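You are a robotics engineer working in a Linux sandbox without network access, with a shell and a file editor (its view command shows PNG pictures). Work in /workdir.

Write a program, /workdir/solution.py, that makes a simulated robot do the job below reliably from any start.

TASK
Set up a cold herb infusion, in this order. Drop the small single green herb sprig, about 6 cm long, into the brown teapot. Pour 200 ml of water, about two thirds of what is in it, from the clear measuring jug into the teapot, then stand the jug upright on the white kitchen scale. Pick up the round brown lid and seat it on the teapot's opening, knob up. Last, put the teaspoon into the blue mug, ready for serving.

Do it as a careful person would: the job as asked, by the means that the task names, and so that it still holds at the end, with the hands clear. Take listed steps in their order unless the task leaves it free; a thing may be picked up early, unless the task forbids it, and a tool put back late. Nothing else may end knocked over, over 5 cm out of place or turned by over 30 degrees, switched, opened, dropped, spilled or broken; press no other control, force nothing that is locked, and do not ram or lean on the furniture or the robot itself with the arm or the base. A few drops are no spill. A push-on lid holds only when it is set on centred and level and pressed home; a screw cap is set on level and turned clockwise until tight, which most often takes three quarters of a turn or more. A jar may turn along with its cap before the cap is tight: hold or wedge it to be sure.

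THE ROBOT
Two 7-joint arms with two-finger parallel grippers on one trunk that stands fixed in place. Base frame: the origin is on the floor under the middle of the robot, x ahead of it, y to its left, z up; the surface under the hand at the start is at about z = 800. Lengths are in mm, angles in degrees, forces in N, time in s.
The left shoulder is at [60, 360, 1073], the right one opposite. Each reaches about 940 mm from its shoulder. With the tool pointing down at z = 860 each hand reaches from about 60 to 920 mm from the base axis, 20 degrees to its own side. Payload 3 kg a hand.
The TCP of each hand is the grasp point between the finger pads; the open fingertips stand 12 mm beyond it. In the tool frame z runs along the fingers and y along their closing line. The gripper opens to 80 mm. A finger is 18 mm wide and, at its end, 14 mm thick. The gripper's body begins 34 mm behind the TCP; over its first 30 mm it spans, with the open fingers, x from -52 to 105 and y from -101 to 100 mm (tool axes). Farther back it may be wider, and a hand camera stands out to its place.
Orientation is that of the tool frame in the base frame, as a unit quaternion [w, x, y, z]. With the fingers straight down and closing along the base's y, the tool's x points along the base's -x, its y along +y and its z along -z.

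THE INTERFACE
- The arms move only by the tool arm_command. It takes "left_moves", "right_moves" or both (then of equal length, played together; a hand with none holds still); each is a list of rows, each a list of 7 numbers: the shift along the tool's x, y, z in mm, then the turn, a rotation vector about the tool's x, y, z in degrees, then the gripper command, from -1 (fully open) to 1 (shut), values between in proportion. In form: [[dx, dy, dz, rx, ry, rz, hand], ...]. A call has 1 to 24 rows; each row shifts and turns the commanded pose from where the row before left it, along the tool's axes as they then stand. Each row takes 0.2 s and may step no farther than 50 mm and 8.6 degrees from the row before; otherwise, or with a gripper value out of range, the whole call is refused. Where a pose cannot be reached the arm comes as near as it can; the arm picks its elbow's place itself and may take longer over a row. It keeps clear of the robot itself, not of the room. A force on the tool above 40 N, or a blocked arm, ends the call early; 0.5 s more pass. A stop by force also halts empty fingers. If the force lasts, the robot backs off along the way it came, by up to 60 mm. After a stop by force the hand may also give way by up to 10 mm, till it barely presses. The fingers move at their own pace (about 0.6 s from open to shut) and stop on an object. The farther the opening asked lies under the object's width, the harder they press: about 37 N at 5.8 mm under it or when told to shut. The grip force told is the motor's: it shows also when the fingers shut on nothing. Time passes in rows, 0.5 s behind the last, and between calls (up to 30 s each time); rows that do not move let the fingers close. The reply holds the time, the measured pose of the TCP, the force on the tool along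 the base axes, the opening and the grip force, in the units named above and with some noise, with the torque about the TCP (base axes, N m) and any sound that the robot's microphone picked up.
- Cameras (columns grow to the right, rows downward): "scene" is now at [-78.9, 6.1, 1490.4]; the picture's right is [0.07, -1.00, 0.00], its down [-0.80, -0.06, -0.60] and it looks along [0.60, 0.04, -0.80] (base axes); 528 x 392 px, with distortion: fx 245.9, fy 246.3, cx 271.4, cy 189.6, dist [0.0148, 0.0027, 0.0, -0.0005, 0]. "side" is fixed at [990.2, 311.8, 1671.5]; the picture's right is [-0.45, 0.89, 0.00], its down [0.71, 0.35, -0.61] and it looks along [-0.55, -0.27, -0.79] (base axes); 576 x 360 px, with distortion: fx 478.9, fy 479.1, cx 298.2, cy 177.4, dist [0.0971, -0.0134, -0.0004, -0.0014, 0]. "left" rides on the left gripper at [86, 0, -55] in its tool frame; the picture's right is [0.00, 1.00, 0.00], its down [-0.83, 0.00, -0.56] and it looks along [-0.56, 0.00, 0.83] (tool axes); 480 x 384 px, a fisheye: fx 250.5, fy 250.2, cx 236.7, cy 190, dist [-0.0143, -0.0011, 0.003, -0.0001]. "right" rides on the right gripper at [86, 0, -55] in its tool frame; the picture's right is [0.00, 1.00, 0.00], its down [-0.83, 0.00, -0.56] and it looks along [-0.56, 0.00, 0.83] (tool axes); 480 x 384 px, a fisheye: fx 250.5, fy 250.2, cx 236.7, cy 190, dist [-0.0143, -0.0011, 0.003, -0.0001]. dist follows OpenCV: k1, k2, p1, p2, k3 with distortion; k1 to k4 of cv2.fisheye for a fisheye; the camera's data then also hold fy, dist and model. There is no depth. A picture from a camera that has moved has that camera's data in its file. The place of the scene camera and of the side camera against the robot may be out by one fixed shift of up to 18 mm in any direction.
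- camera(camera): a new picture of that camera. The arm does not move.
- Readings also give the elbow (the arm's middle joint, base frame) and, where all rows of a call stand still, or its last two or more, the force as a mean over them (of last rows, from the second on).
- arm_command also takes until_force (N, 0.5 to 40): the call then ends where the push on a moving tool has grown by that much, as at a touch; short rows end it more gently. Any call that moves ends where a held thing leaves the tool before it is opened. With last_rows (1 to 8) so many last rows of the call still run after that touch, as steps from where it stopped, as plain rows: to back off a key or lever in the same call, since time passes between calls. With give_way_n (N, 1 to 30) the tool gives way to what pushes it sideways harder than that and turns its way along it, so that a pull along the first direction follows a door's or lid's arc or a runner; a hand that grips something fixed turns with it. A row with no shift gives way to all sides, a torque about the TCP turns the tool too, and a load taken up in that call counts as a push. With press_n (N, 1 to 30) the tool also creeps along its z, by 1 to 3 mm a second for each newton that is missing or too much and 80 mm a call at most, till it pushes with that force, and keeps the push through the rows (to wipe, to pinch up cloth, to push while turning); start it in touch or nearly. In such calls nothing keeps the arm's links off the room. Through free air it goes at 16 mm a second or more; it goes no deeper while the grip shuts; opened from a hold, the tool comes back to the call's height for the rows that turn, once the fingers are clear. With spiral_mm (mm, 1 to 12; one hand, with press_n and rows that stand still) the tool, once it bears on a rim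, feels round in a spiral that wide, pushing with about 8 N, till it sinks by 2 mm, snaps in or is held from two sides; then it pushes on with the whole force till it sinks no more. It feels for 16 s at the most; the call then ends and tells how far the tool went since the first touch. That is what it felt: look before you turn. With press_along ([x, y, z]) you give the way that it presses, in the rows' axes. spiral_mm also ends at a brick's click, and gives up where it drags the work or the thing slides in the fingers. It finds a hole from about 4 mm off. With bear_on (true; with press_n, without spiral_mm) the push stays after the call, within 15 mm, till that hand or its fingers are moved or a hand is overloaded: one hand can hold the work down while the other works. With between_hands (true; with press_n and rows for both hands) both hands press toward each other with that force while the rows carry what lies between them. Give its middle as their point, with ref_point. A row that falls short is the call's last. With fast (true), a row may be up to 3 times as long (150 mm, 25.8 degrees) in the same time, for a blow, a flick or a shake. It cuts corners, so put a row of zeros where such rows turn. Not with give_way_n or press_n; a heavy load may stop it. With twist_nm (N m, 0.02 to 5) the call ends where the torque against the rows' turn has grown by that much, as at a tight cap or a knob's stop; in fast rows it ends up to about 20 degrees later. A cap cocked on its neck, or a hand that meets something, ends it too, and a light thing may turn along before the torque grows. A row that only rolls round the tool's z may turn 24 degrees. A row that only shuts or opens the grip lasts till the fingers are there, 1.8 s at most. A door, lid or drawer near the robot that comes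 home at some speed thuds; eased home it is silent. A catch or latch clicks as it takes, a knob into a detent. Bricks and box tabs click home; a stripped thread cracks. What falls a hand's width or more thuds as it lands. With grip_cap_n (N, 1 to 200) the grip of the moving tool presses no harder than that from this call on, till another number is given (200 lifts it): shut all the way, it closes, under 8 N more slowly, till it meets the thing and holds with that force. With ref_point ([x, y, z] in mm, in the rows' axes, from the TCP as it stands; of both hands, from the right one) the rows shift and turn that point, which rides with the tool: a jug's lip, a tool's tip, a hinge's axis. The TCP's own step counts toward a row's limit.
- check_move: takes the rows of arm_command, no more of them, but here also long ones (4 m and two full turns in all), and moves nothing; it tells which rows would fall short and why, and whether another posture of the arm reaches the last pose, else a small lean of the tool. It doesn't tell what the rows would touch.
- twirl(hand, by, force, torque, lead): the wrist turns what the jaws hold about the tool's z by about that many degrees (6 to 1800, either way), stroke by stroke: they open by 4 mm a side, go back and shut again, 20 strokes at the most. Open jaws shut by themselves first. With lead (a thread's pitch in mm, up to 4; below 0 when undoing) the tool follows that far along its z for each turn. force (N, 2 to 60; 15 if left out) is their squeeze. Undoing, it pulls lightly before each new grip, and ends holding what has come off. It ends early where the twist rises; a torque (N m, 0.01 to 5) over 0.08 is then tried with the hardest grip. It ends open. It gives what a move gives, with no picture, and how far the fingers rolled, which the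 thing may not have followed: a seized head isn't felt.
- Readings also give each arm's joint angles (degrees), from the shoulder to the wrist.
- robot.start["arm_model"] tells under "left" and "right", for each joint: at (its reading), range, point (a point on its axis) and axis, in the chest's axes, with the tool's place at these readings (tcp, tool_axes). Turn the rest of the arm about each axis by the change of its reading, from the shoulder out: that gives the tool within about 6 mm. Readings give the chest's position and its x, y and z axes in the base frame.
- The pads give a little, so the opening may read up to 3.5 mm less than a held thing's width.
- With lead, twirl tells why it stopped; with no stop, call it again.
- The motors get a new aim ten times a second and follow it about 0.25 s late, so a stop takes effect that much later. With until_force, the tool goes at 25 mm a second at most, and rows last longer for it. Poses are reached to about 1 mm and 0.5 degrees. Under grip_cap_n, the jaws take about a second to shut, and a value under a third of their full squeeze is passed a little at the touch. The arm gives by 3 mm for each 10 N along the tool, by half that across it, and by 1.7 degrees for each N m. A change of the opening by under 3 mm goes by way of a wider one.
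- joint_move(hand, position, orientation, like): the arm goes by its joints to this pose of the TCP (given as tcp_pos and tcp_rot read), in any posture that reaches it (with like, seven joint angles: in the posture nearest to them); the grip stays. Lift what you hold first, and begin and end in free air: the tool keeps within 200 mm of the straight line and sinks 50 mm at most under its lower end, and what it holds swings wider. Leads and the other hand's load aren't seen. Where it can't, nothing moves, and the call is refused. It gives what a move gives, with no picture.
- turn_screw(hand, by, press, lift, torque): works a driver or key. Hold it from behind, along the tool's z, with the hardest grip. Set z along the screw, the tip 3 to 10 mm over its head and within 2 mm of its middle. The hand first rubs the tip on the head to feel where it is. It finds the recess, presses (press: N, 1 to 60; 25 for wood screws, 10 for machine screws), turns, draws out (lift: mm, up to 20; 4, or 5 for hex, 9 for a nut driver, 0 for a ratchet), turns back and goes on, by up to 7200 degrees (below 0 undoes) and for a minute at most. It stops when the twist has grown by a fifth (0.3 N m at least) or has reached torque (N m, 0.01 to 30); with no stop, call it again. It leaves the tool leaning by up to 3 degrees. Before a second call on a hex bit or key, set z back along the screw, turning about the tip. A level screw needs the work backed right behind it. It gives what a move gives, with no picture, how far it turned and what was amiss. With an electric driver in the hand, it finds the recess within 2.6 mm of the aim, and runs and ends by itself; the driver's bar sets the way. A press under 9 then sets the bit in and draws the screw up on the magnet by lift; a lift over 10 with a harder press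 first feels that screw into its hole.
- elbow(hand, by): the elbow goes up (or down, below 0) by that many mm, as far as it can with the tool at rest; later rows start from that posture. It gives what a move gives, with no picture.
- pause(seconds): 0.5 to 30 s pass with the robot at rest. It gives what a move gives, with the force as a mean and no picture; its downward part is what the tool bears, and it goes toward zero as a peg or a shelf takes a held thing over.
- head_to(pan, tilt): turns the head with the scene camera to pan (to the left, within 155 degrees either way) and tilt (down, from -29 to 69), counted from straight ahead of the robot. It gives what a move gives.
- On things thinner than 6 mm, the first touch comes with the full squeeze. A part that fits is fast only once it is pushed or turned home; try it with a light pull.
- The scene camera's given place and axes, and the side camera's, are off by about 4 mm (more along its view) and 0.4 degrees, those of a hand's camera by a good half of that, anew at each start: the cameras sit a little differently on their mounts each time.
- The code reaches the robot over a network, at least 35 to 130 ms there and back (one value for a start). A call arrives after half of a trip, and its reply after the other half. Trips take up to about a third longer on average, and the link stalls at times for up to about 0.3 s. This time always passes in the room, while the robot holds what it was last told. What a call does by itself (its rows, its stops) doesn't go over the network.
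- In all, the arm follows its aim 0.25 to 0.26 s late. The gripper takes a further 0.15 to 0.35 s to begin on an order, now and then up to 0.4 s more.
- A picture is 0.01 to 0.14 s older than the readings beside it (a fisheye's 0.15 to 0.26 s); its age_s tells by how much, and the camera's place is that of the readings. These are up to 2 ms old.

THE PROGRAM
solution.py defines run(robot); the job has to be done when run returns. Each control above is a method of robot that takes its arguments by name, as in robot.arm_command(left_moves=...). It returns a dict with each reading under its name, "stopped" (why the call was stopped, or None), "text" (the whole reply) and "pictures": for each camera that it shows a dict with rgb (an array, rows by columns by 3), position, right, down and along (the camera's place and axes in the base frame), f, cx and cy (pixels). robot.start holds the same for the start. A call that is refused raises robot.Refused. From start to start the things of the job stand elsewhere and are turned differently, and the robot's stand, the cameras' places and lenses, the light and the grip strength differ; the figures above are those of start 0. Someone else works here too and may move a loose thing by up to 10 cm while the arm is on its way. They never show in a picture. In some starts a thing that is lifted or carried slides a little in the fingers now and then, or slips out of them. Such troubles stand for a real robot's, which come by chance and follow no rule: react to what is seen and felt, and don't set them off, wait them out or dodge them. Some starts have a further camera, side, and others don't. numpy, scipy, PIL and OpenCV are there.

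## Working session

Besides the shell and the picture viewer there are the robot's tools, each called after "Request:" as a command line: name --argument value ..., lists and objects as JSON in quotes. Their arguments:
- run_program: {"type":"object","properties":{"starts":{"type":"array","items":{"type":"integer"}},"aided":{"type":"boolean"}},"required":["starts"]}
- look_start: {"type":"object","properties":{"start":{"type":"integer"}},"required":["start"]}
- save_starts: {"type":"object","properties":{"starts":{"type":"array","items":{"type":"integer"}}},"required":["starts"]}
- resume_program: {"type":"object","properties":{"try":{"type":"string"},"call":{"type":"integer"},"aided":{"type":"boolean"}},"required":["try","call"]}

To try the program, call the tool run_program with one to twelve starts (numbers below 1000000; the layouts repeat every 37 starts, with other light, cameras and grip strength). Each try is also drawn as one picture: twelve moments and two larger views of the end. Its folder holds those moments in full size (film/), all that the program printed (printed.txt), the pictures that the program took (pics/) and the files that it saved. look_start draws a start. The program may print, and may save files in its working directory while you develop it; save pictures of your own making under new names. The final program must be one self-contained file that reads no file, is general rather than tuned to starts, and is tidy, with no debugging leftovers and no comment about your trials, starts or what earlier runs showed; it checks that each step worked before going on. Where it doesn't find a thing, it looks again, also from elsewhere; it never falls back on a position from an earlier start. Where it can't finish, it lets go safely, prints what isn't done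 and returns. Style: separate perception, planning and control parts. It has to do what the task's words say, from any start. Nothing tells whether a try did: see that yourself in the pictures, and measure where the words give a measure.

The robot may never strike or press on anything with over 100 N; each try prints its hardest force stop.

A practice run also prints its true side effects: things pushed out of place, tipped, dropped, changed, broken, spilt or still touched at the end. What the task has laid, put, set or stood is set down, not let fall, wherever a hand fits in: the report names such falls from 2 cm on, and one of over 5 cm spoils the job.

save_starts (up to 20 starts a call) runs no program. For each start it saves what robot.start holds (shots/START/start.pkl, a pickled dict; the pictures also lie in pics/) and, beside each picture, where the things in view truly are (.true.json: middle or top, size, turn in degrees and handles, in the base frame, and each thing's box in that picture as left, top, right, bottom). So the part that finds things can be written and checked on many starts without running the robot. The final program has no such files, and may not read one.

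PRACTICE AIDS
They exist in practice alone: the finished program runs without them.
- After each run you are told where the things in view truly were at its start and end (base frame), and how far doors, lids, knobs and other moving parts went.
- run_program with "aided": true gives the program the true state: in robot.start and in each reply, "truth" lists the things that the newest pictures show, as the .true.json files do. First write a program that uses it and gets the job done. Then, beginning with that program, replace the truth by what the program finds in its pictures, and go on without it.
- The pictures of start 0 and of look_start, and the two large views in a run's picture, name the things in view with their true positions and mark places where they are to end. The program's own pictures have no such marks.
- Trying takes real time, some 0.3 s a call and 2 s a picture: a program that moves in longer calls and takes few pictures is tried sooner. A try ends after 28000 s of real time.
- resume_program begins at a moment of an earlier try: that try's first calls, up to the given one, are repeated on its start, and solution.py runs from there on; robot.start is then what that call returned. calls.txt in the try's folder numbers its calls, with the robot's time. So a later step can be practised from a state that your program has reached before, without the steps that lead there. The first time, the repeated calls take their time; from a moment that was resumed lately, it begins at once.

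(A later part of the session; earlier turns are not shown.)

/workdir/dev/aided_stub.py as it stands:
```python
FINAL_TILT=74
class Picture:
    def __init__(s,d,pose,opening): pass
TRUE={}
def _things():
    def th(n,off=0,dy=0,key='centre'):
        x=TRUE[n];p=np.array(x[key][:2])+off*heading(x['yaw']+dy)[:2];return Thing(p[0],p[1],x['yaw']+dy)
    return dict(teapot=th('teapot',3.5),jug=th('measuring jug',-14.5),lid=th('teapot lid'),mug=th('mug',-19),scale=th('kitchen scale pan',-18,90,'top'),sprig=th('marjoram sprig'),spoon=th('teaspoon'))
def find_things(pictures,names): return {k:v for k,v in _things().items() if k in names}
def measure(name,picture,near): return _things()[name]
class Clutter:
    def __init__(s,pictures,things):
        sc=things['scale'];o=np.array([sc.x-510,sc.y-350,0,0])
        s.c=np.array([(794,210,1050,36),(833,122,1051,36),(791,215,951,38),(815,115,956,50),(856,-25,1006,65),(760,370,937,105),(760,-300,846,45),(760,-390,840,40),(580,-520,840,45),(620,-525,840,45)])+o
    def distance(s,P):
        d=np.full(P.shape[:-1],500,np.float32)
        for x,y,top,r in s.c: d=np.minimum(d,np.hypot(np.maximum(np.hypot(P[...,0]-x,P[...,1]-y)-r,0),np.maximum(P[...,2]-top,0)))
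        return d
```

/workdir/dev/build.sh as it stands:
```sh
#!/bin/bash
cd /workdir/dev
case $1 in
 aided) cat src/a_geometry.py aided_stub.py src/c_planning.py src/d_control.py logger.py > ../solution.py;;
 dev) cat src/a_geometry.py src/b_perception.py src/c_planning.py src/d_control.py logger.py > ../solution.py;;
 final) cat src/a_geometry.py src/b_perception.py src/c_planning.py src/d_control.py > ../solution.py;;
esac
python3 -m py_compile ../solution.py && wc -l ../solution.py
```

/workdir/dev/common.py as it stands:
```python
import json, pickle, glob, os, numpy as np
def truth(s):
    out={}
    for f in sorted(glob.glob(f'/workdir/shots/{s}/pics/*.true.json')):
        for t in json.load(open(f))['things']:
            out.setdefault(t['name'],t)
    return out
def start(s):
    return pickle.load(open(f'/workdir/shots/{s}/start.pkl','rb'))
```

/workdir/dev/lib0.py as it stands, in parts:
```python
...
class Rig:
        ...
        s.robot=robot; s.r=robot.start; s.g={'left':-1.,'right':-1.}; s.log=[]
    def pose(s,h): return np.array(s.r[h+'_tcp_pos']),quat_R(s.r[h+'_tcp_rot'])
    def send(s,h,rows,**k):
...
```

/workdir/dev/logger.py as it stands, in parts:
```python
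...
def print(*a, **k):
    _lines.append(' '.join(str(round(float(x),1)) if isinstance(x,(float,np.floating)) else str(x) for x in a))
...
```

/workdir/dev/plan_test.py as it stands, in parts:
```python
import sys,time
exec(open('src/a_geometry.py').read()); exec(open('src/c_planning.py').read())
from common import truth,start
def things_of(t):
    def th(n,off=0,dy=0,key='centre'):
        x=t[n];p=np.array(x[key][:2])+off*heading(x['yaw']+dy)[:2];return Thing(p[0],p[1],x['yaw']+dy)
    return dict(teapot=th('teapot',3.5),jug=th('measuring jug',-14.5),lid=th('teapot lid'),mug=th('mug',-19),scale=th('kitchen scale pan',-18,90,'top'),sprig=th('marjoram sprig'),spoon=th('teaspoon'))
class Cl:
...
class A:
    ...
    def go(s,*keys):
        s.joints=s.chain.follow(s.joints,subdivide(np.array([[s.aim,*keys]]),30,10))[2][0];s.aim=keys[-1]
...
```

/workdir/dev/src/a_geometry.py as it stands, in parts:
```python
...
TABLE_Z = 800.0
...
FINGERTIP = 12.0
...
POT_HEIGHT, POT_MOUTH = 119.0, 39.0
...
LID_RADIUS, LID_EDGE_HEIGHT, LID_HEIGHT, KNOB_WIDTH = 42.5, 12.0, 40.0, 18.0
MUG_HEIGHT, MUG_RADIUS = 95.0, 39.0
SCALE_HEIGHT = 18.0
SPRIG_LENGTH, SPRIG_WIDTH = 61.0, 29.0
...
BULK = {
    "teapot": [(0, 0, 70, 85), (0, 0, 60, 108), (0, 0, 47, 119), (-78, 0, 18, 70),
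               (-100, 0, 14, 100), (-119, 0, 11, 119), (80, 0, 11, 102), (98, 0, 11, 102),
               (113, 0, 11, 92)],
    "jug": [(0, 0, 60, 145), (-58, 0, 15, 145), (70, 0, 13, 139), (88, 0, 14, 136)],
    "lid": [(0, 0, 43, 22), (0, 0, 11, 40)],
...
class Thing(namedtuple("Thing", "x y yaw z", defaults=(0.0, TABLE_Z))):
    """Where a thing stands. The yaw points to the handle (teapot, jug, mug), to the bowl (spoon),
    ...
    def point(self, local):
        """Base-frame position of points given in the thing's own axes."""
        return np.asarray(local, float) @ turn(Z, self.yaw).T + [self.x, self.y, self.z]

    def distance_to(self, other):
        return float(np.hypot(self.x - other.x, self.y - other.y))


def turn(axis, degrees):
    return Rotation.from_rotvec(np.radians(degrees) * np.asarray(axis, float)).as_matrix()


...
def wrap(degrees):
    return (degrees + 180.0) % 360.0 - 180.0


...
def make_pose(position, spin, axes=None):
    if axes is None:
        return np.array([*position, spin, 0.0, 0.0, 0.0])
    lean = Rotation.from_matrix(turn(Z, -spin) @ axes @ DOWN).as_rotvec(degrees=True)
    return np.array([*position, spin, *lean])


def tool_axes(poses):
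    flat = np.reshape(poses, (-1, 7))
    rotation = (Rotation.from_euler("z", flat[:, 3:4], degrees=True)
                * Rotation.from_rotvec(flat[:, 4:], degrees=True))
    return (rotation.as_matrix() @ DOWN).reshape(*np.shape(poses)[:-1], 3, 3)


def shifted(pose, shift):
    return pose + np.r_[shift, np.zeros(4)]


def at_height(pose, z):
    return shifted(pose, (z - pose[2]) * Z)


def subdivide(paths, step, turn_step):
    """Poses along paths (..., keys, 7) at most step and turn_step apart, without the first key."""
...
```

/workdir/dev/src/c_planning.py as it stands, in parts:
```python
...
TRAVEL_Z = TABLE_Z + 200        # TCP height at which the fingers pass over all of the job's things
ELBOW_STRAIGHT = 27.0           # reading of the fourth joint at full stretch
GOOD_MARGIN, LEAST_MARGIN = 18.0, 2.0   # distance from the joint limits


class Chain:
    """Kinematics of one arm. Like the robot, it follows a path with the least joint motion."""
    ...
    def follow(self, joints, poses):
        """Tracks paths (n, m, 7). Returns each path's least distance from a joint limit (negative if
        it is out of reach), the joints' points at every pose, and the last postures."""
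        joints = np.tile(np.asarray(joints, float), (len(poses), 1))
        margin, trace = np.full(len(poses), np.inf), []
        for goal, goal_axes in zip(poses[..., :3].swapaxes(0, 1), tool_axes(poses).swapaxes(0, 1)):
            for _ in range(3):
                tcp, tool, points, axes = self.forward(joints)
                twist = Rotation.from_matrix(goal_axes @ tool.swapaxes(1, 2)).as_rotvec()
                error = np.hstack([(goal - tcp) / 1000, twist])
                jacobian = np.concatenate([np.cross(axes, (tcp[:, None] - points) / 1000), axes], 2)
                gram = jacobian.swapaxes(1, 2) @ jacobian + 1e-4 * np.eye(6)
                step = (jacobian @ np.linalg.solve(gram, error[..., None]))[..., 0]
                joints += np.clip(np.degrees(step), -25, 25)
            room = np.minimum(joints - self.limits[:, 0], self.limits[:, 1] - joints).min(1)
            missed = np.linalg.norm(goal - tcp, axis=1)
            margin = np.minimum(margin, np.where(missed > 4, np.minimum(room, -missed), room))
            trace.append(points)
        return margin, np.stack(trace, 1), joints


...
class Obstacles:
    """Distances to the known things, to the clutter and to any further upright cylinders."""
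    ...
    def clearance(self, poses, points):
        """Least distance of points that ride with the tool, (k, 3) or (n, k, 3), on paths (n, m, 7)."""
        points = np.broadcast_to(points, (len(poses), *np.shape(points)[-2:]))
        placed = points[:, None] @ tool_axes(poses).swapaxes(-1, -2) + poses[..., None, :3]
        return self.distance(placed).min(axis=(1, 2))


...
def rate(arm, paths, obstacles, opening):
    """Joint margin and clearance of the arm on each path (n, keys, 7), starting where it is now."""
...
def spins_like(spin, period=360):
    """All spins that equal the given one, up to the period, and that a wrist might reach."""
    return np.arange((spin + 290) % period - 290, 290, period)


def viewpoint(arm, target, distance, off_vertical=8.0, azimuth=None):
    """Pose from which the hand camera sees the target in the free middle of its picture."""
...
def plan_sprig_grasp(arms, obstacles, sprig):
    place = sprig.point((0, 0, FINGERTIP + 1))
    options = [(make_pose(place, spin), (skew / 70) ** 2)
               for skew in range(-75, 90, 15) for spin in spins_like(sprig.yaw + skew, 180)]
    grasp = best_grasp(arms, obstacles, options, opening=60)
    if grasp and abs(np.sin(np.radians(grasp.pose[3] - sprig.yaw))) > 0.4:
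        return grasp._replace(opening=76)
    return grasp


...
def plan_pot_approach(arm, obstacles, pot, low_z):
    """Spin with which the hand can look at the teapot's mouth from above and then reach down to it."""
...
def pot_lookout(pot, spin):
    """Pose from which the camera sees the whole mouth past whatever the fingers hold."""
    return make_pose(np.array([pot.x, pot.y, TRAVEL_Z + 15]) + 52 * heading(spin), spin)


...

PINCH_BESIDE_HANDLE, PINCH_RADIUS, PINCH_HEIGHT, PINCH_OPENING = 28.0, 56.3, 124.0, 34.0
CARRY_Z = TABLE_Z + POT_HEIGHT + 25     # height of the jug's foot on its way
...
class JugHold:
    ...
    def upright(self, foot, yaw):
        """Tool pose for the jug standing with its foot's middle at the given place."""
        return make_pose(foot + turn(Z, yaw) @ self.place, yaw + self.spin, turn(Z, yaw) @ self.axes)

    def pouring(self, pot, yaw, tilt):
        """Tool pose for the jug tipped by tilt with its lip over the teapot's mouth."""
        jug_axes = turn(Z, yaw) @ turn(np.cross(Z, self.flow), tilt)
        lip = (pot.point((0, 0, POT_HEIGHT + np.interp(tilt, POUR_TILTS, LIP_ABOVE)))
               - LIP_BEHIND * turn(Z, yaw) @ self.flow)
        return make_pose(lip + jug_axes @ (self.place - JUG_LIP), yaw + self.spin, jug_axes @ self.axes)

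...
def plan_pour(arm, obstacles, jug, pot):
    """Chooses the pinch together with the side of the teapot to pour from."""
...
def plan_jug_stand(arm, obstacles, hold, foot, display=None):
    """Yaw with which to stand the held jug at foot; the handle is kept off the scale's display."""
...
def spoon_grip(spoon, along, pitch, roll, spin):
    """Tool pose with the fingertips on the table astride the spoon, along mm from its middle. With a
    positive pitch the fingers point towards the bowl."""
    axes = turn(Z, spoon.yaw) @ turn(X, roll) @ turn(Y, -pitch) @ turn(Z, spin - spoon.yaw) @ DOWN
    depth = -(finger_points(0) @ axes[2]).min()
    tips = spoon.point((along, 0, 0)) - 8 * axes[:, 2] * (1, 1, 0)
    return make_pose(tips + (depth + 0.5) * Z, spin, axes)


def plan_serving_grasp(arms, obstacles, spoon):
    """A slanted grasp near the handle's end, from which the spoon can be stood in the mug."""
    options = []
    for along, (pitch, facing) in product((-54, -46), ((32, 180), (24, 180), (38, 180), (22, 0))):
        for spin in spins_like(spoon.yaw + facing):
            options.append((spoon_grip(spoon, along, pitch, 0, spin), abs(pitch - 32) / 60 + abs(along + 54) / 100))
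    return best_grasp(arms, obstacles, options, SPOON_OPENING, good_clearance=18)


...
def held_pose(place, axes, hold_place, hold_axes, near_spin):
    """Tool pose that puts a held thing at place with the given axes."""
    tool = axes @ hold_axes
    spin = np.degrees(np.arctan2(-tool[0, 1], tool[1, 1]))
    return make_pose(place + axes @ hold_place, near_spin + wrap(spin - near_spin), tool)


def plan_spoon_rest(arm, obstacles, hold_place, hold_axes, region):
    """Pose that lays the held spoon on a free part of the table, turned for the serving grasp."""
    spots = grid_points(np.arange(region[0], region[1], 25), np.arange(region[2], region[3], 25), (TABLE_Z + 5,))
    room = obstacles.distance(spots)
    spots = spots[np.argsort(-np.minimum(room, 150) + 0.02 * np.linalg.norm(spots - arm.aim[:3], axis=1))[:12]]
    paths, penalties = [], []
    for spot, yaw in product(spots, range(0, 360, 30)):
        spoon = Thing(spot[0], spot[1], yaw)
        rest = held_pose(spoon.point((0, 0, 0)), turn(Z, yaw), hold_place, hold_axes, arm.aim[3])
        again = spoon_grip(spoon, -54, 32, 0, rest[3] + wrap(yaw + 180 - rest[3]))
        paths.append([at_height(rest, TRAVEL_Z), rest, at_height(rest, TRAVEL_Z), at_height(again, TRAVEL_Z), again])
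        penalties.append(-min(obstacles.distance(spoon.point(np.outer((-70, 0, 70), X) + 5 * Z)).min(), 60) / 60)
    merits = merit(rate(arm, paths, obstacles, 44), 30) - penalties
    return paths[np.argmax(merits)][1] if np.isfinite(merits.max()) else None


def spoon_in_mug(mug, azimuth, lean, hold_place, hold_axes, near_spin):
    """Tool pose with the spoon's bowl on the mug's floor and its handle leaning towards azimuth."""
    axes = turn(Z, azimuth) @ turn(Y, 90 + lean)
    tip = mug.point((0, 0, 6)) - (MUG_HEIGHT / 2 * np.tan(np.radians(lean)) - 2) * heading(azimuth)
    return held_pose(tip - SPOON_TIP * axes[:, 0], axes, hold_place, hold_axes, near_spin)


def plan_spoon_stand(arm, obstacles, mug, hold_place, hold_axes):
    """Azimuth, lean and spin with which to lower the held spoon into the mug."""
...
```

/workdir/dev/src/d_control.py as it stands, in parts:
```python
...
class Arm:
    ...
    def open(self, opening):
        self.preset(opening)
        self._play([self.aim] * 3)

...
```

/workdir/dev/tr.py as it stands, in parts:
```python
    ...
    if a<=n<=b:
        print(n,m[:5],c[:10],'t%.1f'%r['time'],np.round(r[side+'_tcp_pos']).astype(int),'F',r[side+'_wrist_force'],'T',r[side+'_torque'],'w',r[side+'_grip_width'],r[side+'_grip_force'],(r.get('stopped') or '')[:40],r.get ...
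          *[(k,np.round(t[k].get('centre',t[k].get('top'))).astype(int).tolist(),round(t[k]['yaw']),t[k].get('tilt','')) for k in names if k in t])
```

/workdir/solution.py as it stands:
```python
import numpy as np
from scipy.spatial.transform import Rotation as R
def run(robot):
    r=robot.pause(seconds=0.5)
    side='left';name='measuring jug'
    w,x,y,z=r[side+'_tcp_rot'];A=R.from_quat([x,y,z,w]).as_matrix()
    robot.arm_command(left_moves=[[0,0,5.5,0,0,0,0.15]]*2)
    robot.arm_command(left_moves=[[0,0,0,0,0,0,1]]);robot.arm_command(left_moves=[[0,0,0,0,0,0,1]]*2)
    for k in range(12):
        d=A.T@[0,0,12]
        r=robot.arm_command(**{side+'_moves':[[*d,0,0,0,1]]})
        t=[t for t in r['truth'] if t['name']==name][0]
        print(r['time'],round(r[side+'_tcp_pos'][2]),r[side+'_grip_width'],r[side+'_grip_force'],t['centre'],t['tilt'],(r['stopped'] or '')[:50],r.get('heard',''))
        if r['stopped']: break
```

View /workdir/dev/v.png

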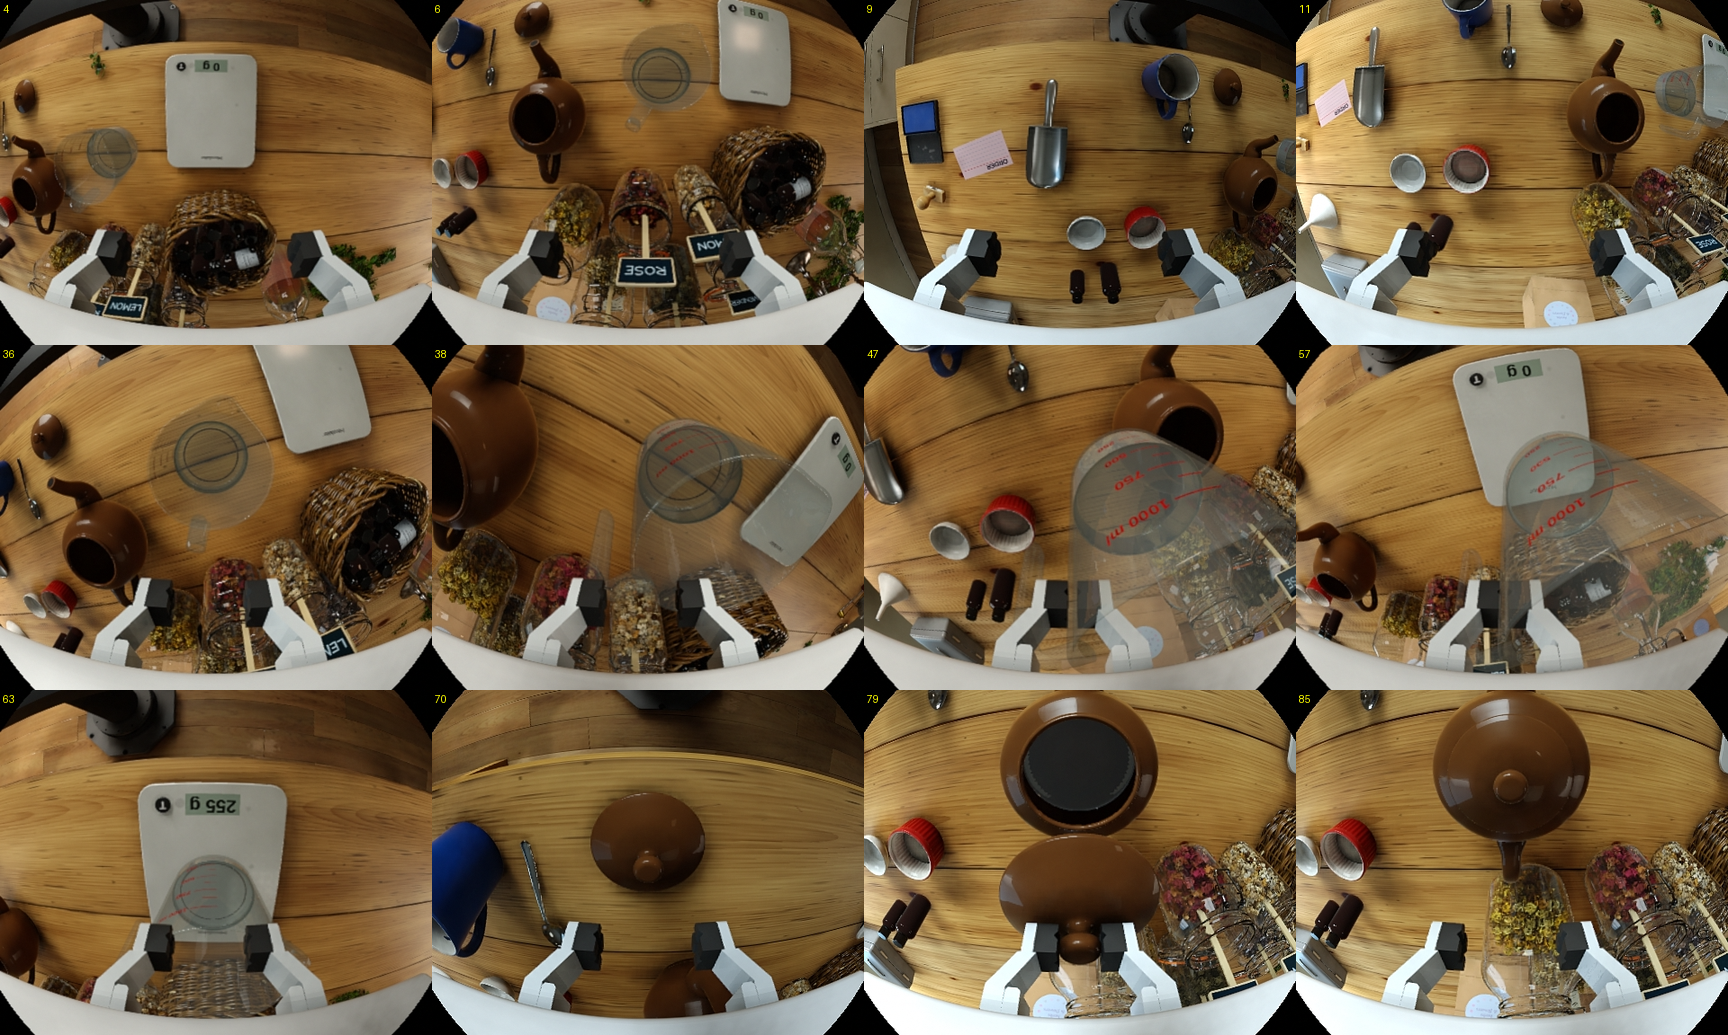

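```bash
cd /workdir/dev
python3 - <<'EOF'
import re
p='src/c_planning.py';s=open(p).read()
s=s.replace("28.0, 56.3, 124.0, 34.0","28.0, 55.6, 114.0, 34.0")
s=s.replace("""    axes = turn(Z, azimuth) @ turn(Y, 90 + lean)
""","""    axes = turn(Z, azimuth + 180) @ turn(Y, 90 - lean)
""")
s=s.replace("""    place = sprig.point((0, 0, FINGERTIP + 1))""","""    place = sprig.point((0, 0, FINGERTIP + TIP_GAP))""")
s=s.replace("""GOOD_MARGIN, LEAST_MARGIN = 18.0, 2.0   # distance from the joint limits
""","""GOOD_MARGIN, LEAST_MARGIN = 18.0, 2.0   # distance from the joint limits
TIP_GAP = 2.2                   # the fingertips close this far above the table
""")
s=s.replace("return make_pose(tips + (depth + 0.5) * Z, spin, axes)","return make_pose(tips + (depth + TIP_GAP) * Z, spin, axes)")
s=s.replace("""    for along, (pitch, facing) in product((-54, -46), ((32, 180), (24, 180), (38, 180), (22, 0))):
        for spin in spins_like(spoon.yaw + facing):
            options.append((spoon_grip(spoon, along, pitch, 0, spin), abs(pitch - 32) / 60 + abs(along + 54) / 100))
""","""    for along, pitch, spin in product((-48, -40), (14, 22, 30, 36), spins_like(spoon.yaw + 180)):
        options.append((spoon_grip(spoon, along, pitch, 0, spin), abs(pitch - 30) / 60 + abs(along + 48) / 100))
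""")
s=s.replace("again = spoon_grip(spoon, -54, 32, 0,","again = spoon_grip(spoon, -48, 30, 0,")
open(p,'w').write(s)
EOF
cat plan_test.py
```

```text
import sys,time
exec(open('src/a_geometry.py').read()); exec(open('src/c_planning.py').read())
from common import truth,start
def things_of(t):
    def th(n,off=0,dy=0,key='centre'):
        x=t[n];p=np.array(x[key][:2])+off*heading(x['yaw']+dy)[:2];return Thing(p[0],p[1],x['yaw']+dy)
    return dict(teapot=th('teapot',3.5),jug=th('measuring jug',-14.5),lid=th('teapot lid'),mug=th('mug',-19),scale=th('kitchen scale pan',-18,90,'top'),sprig=th('marjoram sprig'),spoon=th('teaspoon'))
class Cl:
    def __init__(s,sc):
        o=np.array([sc.x-510,sc.y-350,0,0])
        s.c=np.array([(794,210,1050,40),(833,122,1051,40),(791,215,951,40),(815,115,956,55),(856,-25,1006,65),(760,370,937,105),(760,-300,846,45),(760,-390,840,40),(580,-520,840,45),(620,-525,840,45)])+o
    def distance(s,P):
        d=np.full(P.shape[:-1],500,np.float32)
        for x,y,top,r in s.c: d=np.minimum(d,np.hypot(np.maximum(np.hypot(P[...,0]-x,P[...,1]-y)-r,0),np.maximum(P[...,2]-top,0)))
        return d
class A:
    def __init__(s,st,side):
        s.side=side;s.chain=Chain(st['arm_model'][side],np.array(st['chest position']),np.array(st['chest axes']));s.joints=np.array(st[side+'_joint angles']);s.aim=make_pose(st[side+'_tcp_pos'],0)
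    def go(s,*keys):
        s.joints=s.chain.follow(s.joints,subdivide(np.array([[s.aim,*keys]]),30,10))[2][0];s.aim=keys[-1]
if __name__=='__main__':
  for s in range(37):
    st=start(s);T=things_of(truth(s));cl=Cl(T['scale']);L,R=A(st,'left'),A(st,'right');t0=time.time()
    g=plan_sprig_grasp([L,R],Obstacles(T,cl,['sprig']),T['sprig']);o='%2d sprig %s %4.0f c%3.0f'%(s,g.arm.side[0],wrap(2*(g.pose[3]-T['sprig'].yaw))/2,g.clearance);del T['sprig']
    L.go(viewpoint(L,T['jug'].point((0,0,100)),250))
    p=plan_pour(L,Obstacles(T,cl,['jug']),T['jug'],T['teapot'])
    o+=' |pour %2d %2d gs%5.0f ps%5.0f dir%5.0f m%3.0f c%3.0f'%(p.hold.side,p.hold.facing,p.grasp_yaw+p.hold.spin,p.pour_yaw+p.hold.spin,wrap(p.pour_yaw+180),p.margin,p.clearance) if p else ' none'
    T['jug']=Thing(T['scale'].x+18,T['scale'].y,0,818);L=A(st,'left')
    g=plan_lid_grasp([L,R],Obstacles(T,cl,['lid']),T['lid']);o+=' |lid %s c%3.0f'%(g.arm.side[0],g.clearance);del T['lid']
    ob=Obstacles(T,cl,['spoon']);g=plan_serving_grasp([R],ob,T['spoon']);o+=' |spoon '+('%.1f c%3.0f'%(g.merit,g.clearance) if g else 'none')
    if not g or g.clearance<10:
        g=plan_shifting_grasp([R],ob,T['spoon']);o+=' shift %.1f c%3.0f'%(g.merit,g.clearance)
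    print(o,'%.0fs'%(time.time()-t0),flush=True)
  h=JugHold(1,1);print([(t,round(water_left(h,t))) for t in range(54,82,2)])
```

```bash
cd /workdir/dev; cat > src/d_control.py <<'EOF'
# ======================================================================================
# Control
# ======================================================================================

SURVEY_SPOTS = ((470, 400), (610, 170))         # where the cameras look down from, each on its own side
SECOND_SPOTS = ((400, 160), (620, 380))
PARKING_SPOT = (380, 640)
ATTEMPTS = 5
GRIP_WIDTHS = {"sprig": (2.0, 50.0), "jug": (2.0, 7.0), "lid": (15.0, 23.0), "spoon": (3.0, 33.0)}


class Setback(Exception):
    """A step did not go as planned, and may be tried again."""


class GiveUp(Exception):
    """The job cannot be finished."""


# What a hand holds, the pose in which it took it up, and the opening that frees it.
Load = namedtuple("Load", "name rest opening")


class Arm:
    """One arm with its gripper and camera. aim is the pose that it was last told to take."""

    def __init__(self, robot, side):
        self.robot, self.side = robot, side
        self.sign = 1 if side == "left" else -1
        self.reading = start = robot.start
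        self.chain = Chain(start["arm_model"][side], np.array(start["chest position"]), np.array(start["chest axes"]))
        self.aim = np.zeros(7)
        self.aim = self.measured()
        self.asked_opening = self.opening
        self.load = None
        self.home = self.survey_pose(SURVEY_SPOTS[0])
        self.home_joints = self.chain.follow(self.joints, subdivide(np.array([[self.aim, self.home]]), 30, 10))[2][0]

    @property
    def joints(self):
        return np.array(self.reading[self.side + "_joint angles"])

    @property
    def opening(self):
        return self.reading[self.side + "_grip_width"]

    def measured(self):
        w, x, y, z = self.reading[self.side + "_tcp_rot"]
        axes = Rotation.from_quat([x, y, z, w]).as_matrix()
        return make_pose(self.reading[self.side + "_tcp_pos"], spin_of(axes, self.aim[3]), axes)

    def survey_pose(self, spot):
        return viewpoint(self, np.array([spot[0], self.sign * spot[1], TABLE_Z]), 440, 4, azimuth=0)

    def play(self, poses, **options):
        """Sends the poses as rows. Returns why the robot stopped early, or None."""
        grip = np.clip(1 - self.asked_opening / 40, -1, 1)
        for first in range(0, len(poses), 24):
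            part = np.vstack([self.aim, poses[first:first + 24]])
            axes = tool_axes(part)
            back = axes[:-1].swapaxes(1, 2)
            shifts = (back @ np.diff(part[:, :3], axis=0)[..., None])[..., 0]
            turns = Rotation.from_matrix(back @ axes[1:]).as_rotvec(degrees=True)
            rows = np.column_stack([shifts, turns, np.full(len(shifts), grip)])
            self.reading = self.robot.arm_command(**{self.side + "_moves": rows.tolist()}, **options)
            self.aim = part[-1]
            if self.reading["stopped"]:
                self.aim = part[np.argmin(np.linalg.norm(part[:, :3] - self.measured()[:3], axis=1))]
                self.aim = self.measured()
                return self.reading["stopped"]
        return None

    def check_load(self):
        if self.load and self.opening < GRIP_WIDTHS[self.load.name][0]:
            name, self.load = self.load.name, None
            raise Setback(f"the {name} slipped out of the hand")

    def move(self, *keys, step=40.0, turn_step=8.0, **options):
        """Goes through the key poses, and checks that it got there with what it holds."""
        stopped = self.play(subdivide(np.array([self.aim, *keys]), step, turn_step), **options)
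        self.check_load()
        if stopped:
            raise Setback(f"the {self.side} arm {stopped}")
        if np.linalg.norm(self.measured()[:3] - self.aim[:3]) > 8:
            self.aim = self.measured()
            raise Setback(f"the {self.side} arm did not reach its pose")

    def lower(self, pose):
        """A slow move that gives up at any touch."""
        self.move(pose, step=5, until_force=6)

    def touch(self, pose, force=4.0, step=2.0):
        """Creeps towards the pose until the hand feels a touch. Tells whether it did."""
        stopped = self.play(subdivide(np.array([self.aim, pose]), step, 2), until_force=force)
        self.check_load()
        return stopped is not None

    def preset(self, opening):
        """Lets the fingers go to this opening during the next move."""
        self.asked_opening = opening

    def grasp(self, name):
        """Shuts the fingers, and checks that they hold something of the right width."""
        load = Load(name, self.aim, self.asked_opening)
        self.preset(0)
        self.play([self.aim] * 3)
        width, (least, most) = self.opening, GRIP_WIDTHS[name]
        if not least <= width <= most:
            self.release(load.opening)
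            raise Setback(f"the fingers missed the {name}: they shut to {width} mm")
        self.load = load

    def release(self, opening):
        self.load = None
        self.preset(opening)
        self.play([self.aim] * 3)

    def wait(self, seconds):
        self.reading = self.robot.pause(seconds=seconds)
        self.check_load()

    def rise(self, z=TRAVEL_Z, step=25.0):
        if self.aim[2] < z:
            self.move(at_height(self.aim, z), step=step)

    def go_home(self):
        """Up out of the way and back to the first posture, which also clears any drift of the elbow."""
        if np.allclose(self.aim, self.home):
            return
        if self.aim[2] < TRAVEL_Z + 110:
            self.play(subdivide(np.array([self.aim, at_height(self.aim, TRAVEL_Z + 110)]), 30, 8))
        x, y, z, w = Rotation.from_matrix(tool_axes(self.home)).as_quat()
        try:
            self.reading = self.robot.joint_move(hand=self.side, position=self.home[:3].tolist(),
                                                 orientation=[w, x, y, z], like=self.home_joints.tolist())
            self.aim = self.home
        except self.robot.Refused:
            self.move(self.home)

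    def picture(self):
        return Picture(self.robot.camera(camera=self.side)["pictures"][self.side], self.measured(), self.opening)


class Job:
    def __init__(self, robot):
        self.left, self.right = self.arms = Arm(robot, "left"), Arm(robot, "right")
        self.things = {}        # what stands free on the table, by name
        self.clutter = None
        self.settled = set()    # what needs no more looking for
        self.poured = False

    # ---- Looking ---------------------------------------------------------------------

    def survey(self, *needed):
        """Finds the things and the clutter from above; looks from elsewhere if one is missing."""
        pictures = []
        known = {name: thing for name, thing in self.things.items() if name in self.settled}
        for spots in (SURVEY_SPOTS, SECOND_SPOTS):
            for arm in self.arms:
                arm.go_home()
            for arm in self.arms:
                for spot in spots:
                    arm.move(arm.survey_pose(spot))
                    pictures.append(arm.picture())
                arm.move(arm.home)
            self.things = {**known, **find_things(pictures, [name for name in BULK if name not in self.settled])}
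            self.clutter = Clutter(pictures, self.things)
            missing = [name for name in needed if name not in self.things]
            if not missing:
                return
        raise GiveUp("cannot find the " + " or the ".join(missing))

    def look(self, arm, name):
        """Measures a thing from where the hand is now. Returns how far it was from where it was thought."""
        seen = measure(name, arm.picture(), self.things[name])
        if seen is None:
            raise Setback(f"the {name} is no longer where it was")
        moved, self.things[name] = seen.distance_to(self.things[name]), seen
        if moved > 10:
            print("  moved", name, moved)
        return moved

    def follow(self, arm, name, lookout, **pace):
        """Goes to the lookout pose for a thing and measures it, again if it was not where expected."""
        for _ in range(4):
            arm.move(lookout(self.things[name]), **pace)
            if self.look(arm, name) < 10:
                return self.things[name]
        raise Setback(f"the {name} does not stay in one place")

    def obstacles(self, *without):
        return Obstacles(self.things, self.clutter, without)

    # ---- Picking up and putting back -------------------------------------------------

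    def pick(self, name, planner, arms):
        """Grasps a thing that lies on the table, looking again at each stage on the way to it."""
        def plan(candidates):
            grasp = planner(candidates, self.obstacles(name), self.things[name])
            if grasp is None or grasp.clearance < 0:
                raise Setback(f"there is no room to grasp the {name}")
            grasp.arm.preset(grasp.opening)
            return grasp

        grasp = plan(arms)
        arm = grasp.arm
        self.follow(arm, name, lambda thing: viewpoint(arm, thing.point((0, 0, 0)), 290,
                                                       azimuth=np.clip(grasp.pose[3], -200, 200)))
        pose, planned_for = plan([arm]).pose, self.things[name]
        arm.move(at_height(pose, TRAVEL_Z + 20), at_height(pose, TRAVEL_Z - 20))
        arm.lower(shifted(pose, 60 * Z))
        if self.look(arm, name) > 10:
            raise Setback(f"the {name} has been moved")
        thing = self.things[name]
        pose = shifted(pose, thing.point((0, 0, 0)) - planned_for.point((0, 0, 0)))
        arm.lower(shifted(pose, 10 * Z))
        arm.touch(pose, force=3)
        arm.picture()
        arm.grasp(name)
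        print(name, "width", arm.opening)
        del self.things[name]
        return arm, thing

    @staticmethod
    def put_back(arm):
        """Sets what the hand holds down where it was taken from."""
        rest, opening = arm.load.rest, arm.load.opening
        high = max(arm.aim[2], rest[2] + 45)
        if np.hypot(*(arm.aim - rest)[:2]) > 15:
            high = max(high, rest[2] + CARRY_Z - TABLE_Z + 35)
        arm.move(at_height(arm.aim, high), at_height(rest, high), shifted(rest, 45 * Z), step=18, turn_step=4)
        arm.touch(rest, force=3, step=3)
        arm.release(opening)

    def recover(self):
        """Frees the hands and takes them out of the way."""
        for arm in self.arms:
            try:
                if arm.load:
                    self.put_back(arm)
            except Setback as why:
                print(f"While putting a thing back: {why}.")
                if arm.load:
                    arm.touch(at_height(arm.aim, arm.load.rest[2]), force=3, step=4)
                    arm.release(arm.load.opening)
            arm.go_home()

    def over_pot(self, arm, low_z):
        """Carries what the hand holds to the teapot and measures its mouth. Returns the hand's spin."""
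        spin = plan_pot_approach(arm, self.obstacles("teapot"), self.things["teapot"], low_z)
        if spin is None:
            raise Setback("the teapot is out of reach")
        self.follow(arm, "teapot", lambda pot: pot_lookout(pot, spin), step=30)
        return spin

    # ---- The sprig -------------------------------------------------------------------

    def drop_sprig(self):
        self.survey("sprig", "teapot")
        arm, _ = self.pick("sprig", plan_sprig_grasp, self.arms)
        arm.rise(TRAVEL_Z + 15)
        release_z = TABLE_Z + POT_HEIGHT - 2
        spin = self.over_pot(arm, release_z)
        pot = self.things["teapot"]
        arm.move(make_pose((pot.x, pot.y, release_z + 40), spin), step=25)
        arm.picture()
        print("sprig touch", arm.touch(make_pose((pot.x, pot.y, release_z), spin), step=5))
        arm.release(40)
        arm.move(shifted(arm.aim, 35 * Z), step=12)
        arm.preset(70)
        arm.rise()
        arm.move(pot_lookout(pot, spin))
        arm.picture()
        self.settled.add("sprig")

    # ---- The water -------------------------------------------------------------------

    def take_jug(self):
        arm = self.left
        arm.preset(PINCH_OPENING)
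        self.follow(arm, "jug", lambda jug: viewpoint(arm, jug.point((0, 0, 100)), 255))
        plan = plan_pour(arm, self.obstacles("jug"), self.things["jug"], self.things["teapot"])
        if plan is None or plan.clearance < 0:
            raise Setback("there is no way to pour from where the jug stands")
        print("pour plan", plan.hold.side, plan.hold.facing, np.round(plan[1:]))
        grasp = plan.hold.upright(self.things["jug"].point((0, 0, 0)), plan.grasp_yaw)
        arm.move(at_height(grasp, TRAVEL_Z + 60), shifted(grasp, 60 * Z))
        if self.look(arm, "jug") > 10:
            raise Setback("the jug has been moved")
        jug = self.things["jug"]
        grasp = plan.hold.upright(jug.point((0, 0, 0)), plan.grasp_yaw + wrap(jug.yaw - plan.grasp_yaw))
        arm.move(shifted(grasp, 55 * Z))
        arm.move(grasp, step=4, until_force=4)
        self.look(arm, "jug")
        arm.grasp("jug")
        print("jug width", arm.opening, arm.reading["left_grip_force"])
        arm.picture()
        del self.things["jug"]
        arm.move(shifted(arm.aim, (CARRY_Z - jug.z) * Z), step=12)
        arm.picture()
        return plan

    def pour(self, hold, yaw):
        arm = self.left
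        pot = self.follow(arm, "teapot", lambda pot: hold.pouring(pot, yaw, 0), step=18, turn_step=6)
        self.right.picture()
        tilts = (20, 40, 52, 55, 65, FINAL_TILT)
        path = [hold.pouring(pot, yaw, tilt) for tilt in (0, *tilts)]
        try:
            arm.move(*path[1:4], step=15, turn_step=3)
            arm.move(*path[4:], turn_step=0.5)
            arm.wait(4)
            print("tilt", hold.tilt(arm.measured()), arm.opening)
            arm.picture()
            self.poured = True
        finally:
            tilt = hold.tilt(arm.aim)
            arm.move(*[pose for pose in path[::-1] if hold.tilt(pose) < tilt + 0.1], step=15, turn_step=3)

    def stand_jug(self, hold):
        arm = self.left

        def foot(scale):
            return scale.point((22, 0, SCALE_HEIGHT))

        scale = self.things["scale"]
        yaw = plan_jug_stand(arm, self.obstacles("scale"), hold, foot(scale), scale.yaw + 180)
        if yaw is None:
            raise Setback("the scale is out of reach")
        scale = self.follow(arm, "scale", lambda scale: hold.upright(np.r_[foot(scale)[:2], CARRY_Z], yaw), step=18, turn_step=6)
        stand = hold.upright(foot(scale), yaw)
        arm.move(shifted(stand, 40 * Z), step=15)
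        if not arm.touch(shifted(stand, -6 * Z), step=2.5):
            raise Setback("the jug met no scale")
        print("stand", arm.aim[2] - stand[2])
        arm.release(PINCH_OPENING)
        arm.move(shifted(arm.aim, -50 * tool_axes(arm.aim)[:, 2]), step=15)
        arm.rise(TRAVEL_Z + 40)
        self.things["jug"] = Thing(*foot(scale)[:2], yaw, foot(scale)[2])
        arm.move(viewpoint(arm, scale.point((-84, 0, SCALE_HEIGHT)), 250, azimuth=scale.yaw))
        arm.picture()
        self.settled |= {"jug", "scale"}

    def pour_water(self):
        self.survey("jug", "teapot", "scale")
        self.right.move(self.right.survey_pose(PARKING_SPOT))
        plan = self.take_jug()
        if not self.poured:
            self.pour(plan.hold, plan.pour_yaw)
        self.stand_jug(plan.hold)

    # ---- The lid ---------------------------------------------------------------------

    def seat_lid(self):
        self.survey("lid", "teapot")
        arm, lid = self.pick("lid", plan_lid_grasp, self.arms)
        seat_z = arm.aim[2] - lid.z + TABLE_Z + LID_SEAT_HEIGHT
        arm.move(shifted(arm.aim, 60 * Z), step=12)
        arm.picture()
        arm.rise(TRAVEL_Z + 15)
        spin = self.over_pot(arm, seat_z)
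        pot = self.things["teapot"]
        arm.move(make_pose((pot.x, pot.y, seat_z + 30), spin), step=25)
        arm.picture()
        print("lid touch", arm.touch(make_pose((pot.x, pot.y, seat_z - 10), spin), force=6), arm.aim[2] - seat_z, arm.opening)
        arm.release(44)
        arm.rise()
        arm.move(pot_lookout(pot, spin))
        arm.picture()
        self.settled |= {"lid", "teapot"}

    # ---- The spoon -------------------------------------------------------------------

    def take_spoon(self, planner):
        arm, spoon = self.pick("spoon", planner, [self.right])
        back = turn(Z, -spoon.yaw)
        hold = back @ (arm.measured()[:3] - spoon.point((0, 0, 0))), back @ tool_axes(arm.aim)
        arm.move(shifted(arm.aim, 130 * Z), step=15)
        return arm, spoon_in_hand(arm.picture(), hold)

    def shift_spoon(self):
        """Lays the spoon in a free place, turned so that the serving grasp has room."""
        arm, hold = self.take_spoon(plan_shifting_grasp)
        arm.rise()
        rest = plan_spoon_rest(arm, self.obstacles(), *hold, (440, 660, -380, -60))
        if rest is None:
            raise Setback("there is no free place for the spoon")
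        arm.move(at_height(rest, TRAVEL_Z))
        arm.lower(shifted(rest, 10 * Z))
        arm.touch(rest, force=3)
        arm.release(44)
        axes = tool_axes(rest) @ hold[1].T
        self.things["spoon"] = Thing(*(rest[:3] - axes @ hold[0])[:2], np.degrees(np.arctan2(axes[1, 0], axes[0, 0])))
        arm.go_home()

    def serve_spoon(self):
        self.survey("spoon", "mug")
        grasp = plan_serving_grasp([self.right], self.obstacles("spoon"), self.things["spoon"])
        if grasp is None or grasp.clearance < 9:
            print("shifting the spoon")
            self.shift_spoon()
        arm, hold = self.take_spoon(plan_serving_grasp)
        arm.rise(TRAVEL_Z + 50)
        stand = plan_spoon_stand(arm, self.obstacles(), self.things["mug"], *hold)
        if stand is None:
            raise Setback("the mug is out of reach")
        azimuth, lean, spin = stand
        mug = self.follow(arm, "mug", lambda mug: shifted(spoon_in_mug(mug, azimuth, lean, *hold, spin), (MUG_HEIGHT + 50) * Z), step=25)
        low = spoon_in_mug(mug, azimuth, lean, *hold, spin)
        arm.move(shifted(low, (MUG_HEIGHT + 10) * Z), step=15)
        arm.picture()
        arm.lower(shifted(low, 15 * Z))
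        print("spoon touch", arm.touch(shifted(low, -3 * Z), force=2.5), arm.aim[2] - low[2], np.round(stand))
        arm.release(34)
        arm.move(shifted(arm.aim, -40 * tool_axes(arm.aim)[:, 2]), step=12)
        arm.rise(TRAVEL_Z + 40)
        arm.move(viewpoint(arm, mug.point((0, 0, MUG_HEIGHT)), 260, azimuth=spin))
        arm.picture()
        self.settled.add("spoon")

    # ---- The whole job ---------------------------------------------------------------

    def attempt(self, step):
        for _ in range(ATTEMPTS):
            try:
                return step()
            except Setback as why:
                reason = str(why)
                print(f"Setback: {reason}.")
                self.recover()
        raise GiveUp(reason)


def run(robot):
    job = Job(robot)
    steps = [("the sprig is not in the teapot", job.drop_sprig),
             ("the water is not poured, with the jug stood on the scale", job.pour_water),
             ("the lid is not on the teapot", job.seat_lid),
             ("the teaspoon is not in the mug", job.serve_spoon)]
    try:
        while steps:
            job.attempt(steps[0][1])
            steps.pop(0)
    except GiveUp as why:
        print(f"Stopping: {why}. Not done: " + "; ".join(undone for undone, _ in steps) + ".")
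    job.recover()
EOF
python3 - <<'EOF'
p='src/a_geometry.py';s=open(p).read()
s=s.replace('''def shifted(pose, shift):''','''def spin_of(axes, near):
    """The spin, within half a turn of near, that leaves the least lean for these tool axes."""
    spin = np.degrees(np.arctan2(-axes[1, 0] - axes[0, 1], axes[1, 1] - axes[0, 0]))
    return near + wrap(spin - near)


def shifted(pose, shift):''')
s=s.replace("MUG_HEIGHT, MUG_RADIUS = 95.0, 39.0\n","LID_SEAT_HEIGHT = 108.6                  # of the lid's underside when it sits on the teapot\nMUG_HEIGHT, MUG_RADIUS = 95.0, 39.0\n")
open(p,'w').write(s)
p='src/c_planning.py';s=open(p).read()
s=s.replace('''    spin = np.degrees(np.arctan2(-tool[0, 1], tool[1, 1]))
    return make_pose(place + axes @ hold_place, near_spin + wrap(spin - near_spin), tool)''','''    return make_pose(place + axes @ hold_place, spin_of(tool, near_spin), tool)''')
open(p,'w').write(s)
s=open('aided_stub.py').read()
s=s.replace("FINAL_TILT=74","FINAL_TILT=73.6").replace("    def __init__(s,d,pose,opening): pass","    def __init__(s,d,pose,opening): s.pose=pose")
s+='''
def spoon_in_hand(picture,hold):
    t=TRUE['teaspoon']; A=turn(Z,t['yaw'])@turn(Y,t['tilt']); print('spoon tilt',t['tilt'])
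    o=np.array(t['centre'])-7*A[:,2]
    return A.T@(picture.pose[:3]-o), A.T@tool_axes(picture.pose)
'''
open('aided_stub.py','w').write(s)
exec(open('src/a_geometry.py').read())
for sp in (-170,-30,0,40,120,200):
    A=tool_axes(np.array([0,0,0,sp,10,25,0.]));print(sp,spin_of(A,sp+20).round(2))
EOF
cat > /tmp/pt.py <<'EOF'
exec(open('plan_test.py').read().split("if __name__")[0])
for s in range(0,37):
    st=start(s);T=things_of(truth(s));cl=Cl(T['scale']);R=A(st,'right');del T['lid'],T['sprig'],T['jug']
    ob=Obstacles(T,cl,['spoon']);g=plan_serving_grasp([R],ob,T['spoon']);o='%d '%s+('c%.0f'%(g.clearance) if g else 'none')
    if g and g.clearance>9:
        sp=T['spoon'];back=turn(Z,-sp.yaw);hold=back@(g.pose[:3]-sp.point((0,0,0))),back@tool_axes(g.pose)
        R.go(at_height(g.pose,1050));a=plan_spoon_stand(R,ob,T['mug'],*hold);low=spoon_in_mug(T['mug'],a[0],a[1],*hold,a[2])
        r=rate(R,[[shifted(low,145*Z),low]],ob,26);o+=' stand %s lean%.0f m%.0f c%.0f'%(np.round(a),np.linalg.norm(low[4:]),r.margin[0],r.clearance[0])
    print(o,end=' | ')
EOF
python3 /tmp/pt.py; ./build.sh aided
```

```text
-170 -170.0
-30 -30.0
0 0.0
40 40.0
120 120.0
200 200.0
1017 ../solution.pyTraceback (most recent call last):
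  File "/tmp/pt.py", line 1, in <module>
    exec(open('plan_test.py').read().split("if __name__")[0])
    ~~~~^^^^^^^^^^^^^^^^^^^^^^^^^^^^^^^^^^^^^^^^^^^^^^^^^^^^^
  File "<string>", line 3, in <module>
ModuleNotFoundError: No module named 'common'
```

```bash
cd /workdir/dev; PYTHONPATH=. python3 /tmp/pt.py; wc -l src/* aided_stub.py logger.py
```

```text
  120 src/a_geometry.py
  385 src/c_planning.py
  446 src/d_control.py
   23 aided_stub.py
   43 logger.py
 1017 totalTraceback (most recent call last):
  File "/tmp/pt.py", line 1, in <module>
    exec(open('plan_test.py').read().split("if __name__")[0])
    ~~~~^^^^^^^^^^^^^^^^^^^^^^^^^^^^^^^^^^^^^^^^^^^^^^^^^^^^^
  File "<string>", line 2, in <module>
  File "<string>", line 10, in <module>
ModuleNotFoundError: No module named 'cv2'
```

```bash
cd /workdir/dev; cp /tmp/pt.py pt.py; python3 pt.py
```

```text
0 c15 stand [75. 16. 75.] lean52 m21 c10 | 1 c50 stand [90. 22. 90.] lean38 m34 c16 | 2 c14 stand [45. 22. 45.] lean54 m-8 c-inf | 3 c15 stand [60. 16. 60.] lean60 m-4 c-inf | 4 c62 stand [15. 22. 15.] lean38 m20 c16 | 5 c9 stand [150.  16. 150.] lean44 m51 c10 | 6 c-2 | 7 c42 stand [180.  22. 180.] lean38 m28 c16 | 8 c27 stand [15. 22. 15.] lean38 m30 c16 | 9 c5 | 10 c90 stand [150.  22. 150.] lean54 m16 c14 | 11 none | 12 none | 13 c57 stand [105.  22. 105.] lean38 m41 c16 | 14 c-5 | 15 c15 stand [90. 22. 90.] lean32 m18 c16 | 16 c8 | 17 c-30 | 18 c26 stand [345.  22. -15.] lean38 m16 c16 | 19 c4 | 20 c54 stand [30. 22. 30.] lean38 m18 c16 | 21 c15 stand [45. 22. 45.] lean46 m25 c15 | 22 c28 stand [105.  22. 105.] lean38 m37 c16 | 23 c45 stand [105.  22. 105.] lean38 m28 c16 | 24 c2 | 25 c-0 | 26 c-18 | 27 c-3 | 28 c9 | 29 c20 stand [180.  22. 180.] lean32 m13 c16 | 30 c28 stand [30. 22. 30.] lean38 m32 c16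 | 31 c51 stand [165.  22. 165.] lean38 m26 c16 | 32 c20 stand [60. 22. 60.] lean38 m19 c16 | 33 none | 34 c62 stand [165.  22. 165.] lean38 m15 c16 | 35 c-5 | 36 none | 
```

```bash
cd /workdir/dev; sed -i 's/np.where(missed > 4, /np.where(missed > 10, /' src/c_planning.py; ./build.sh aided
```

```text
1017 ../solution.py
```

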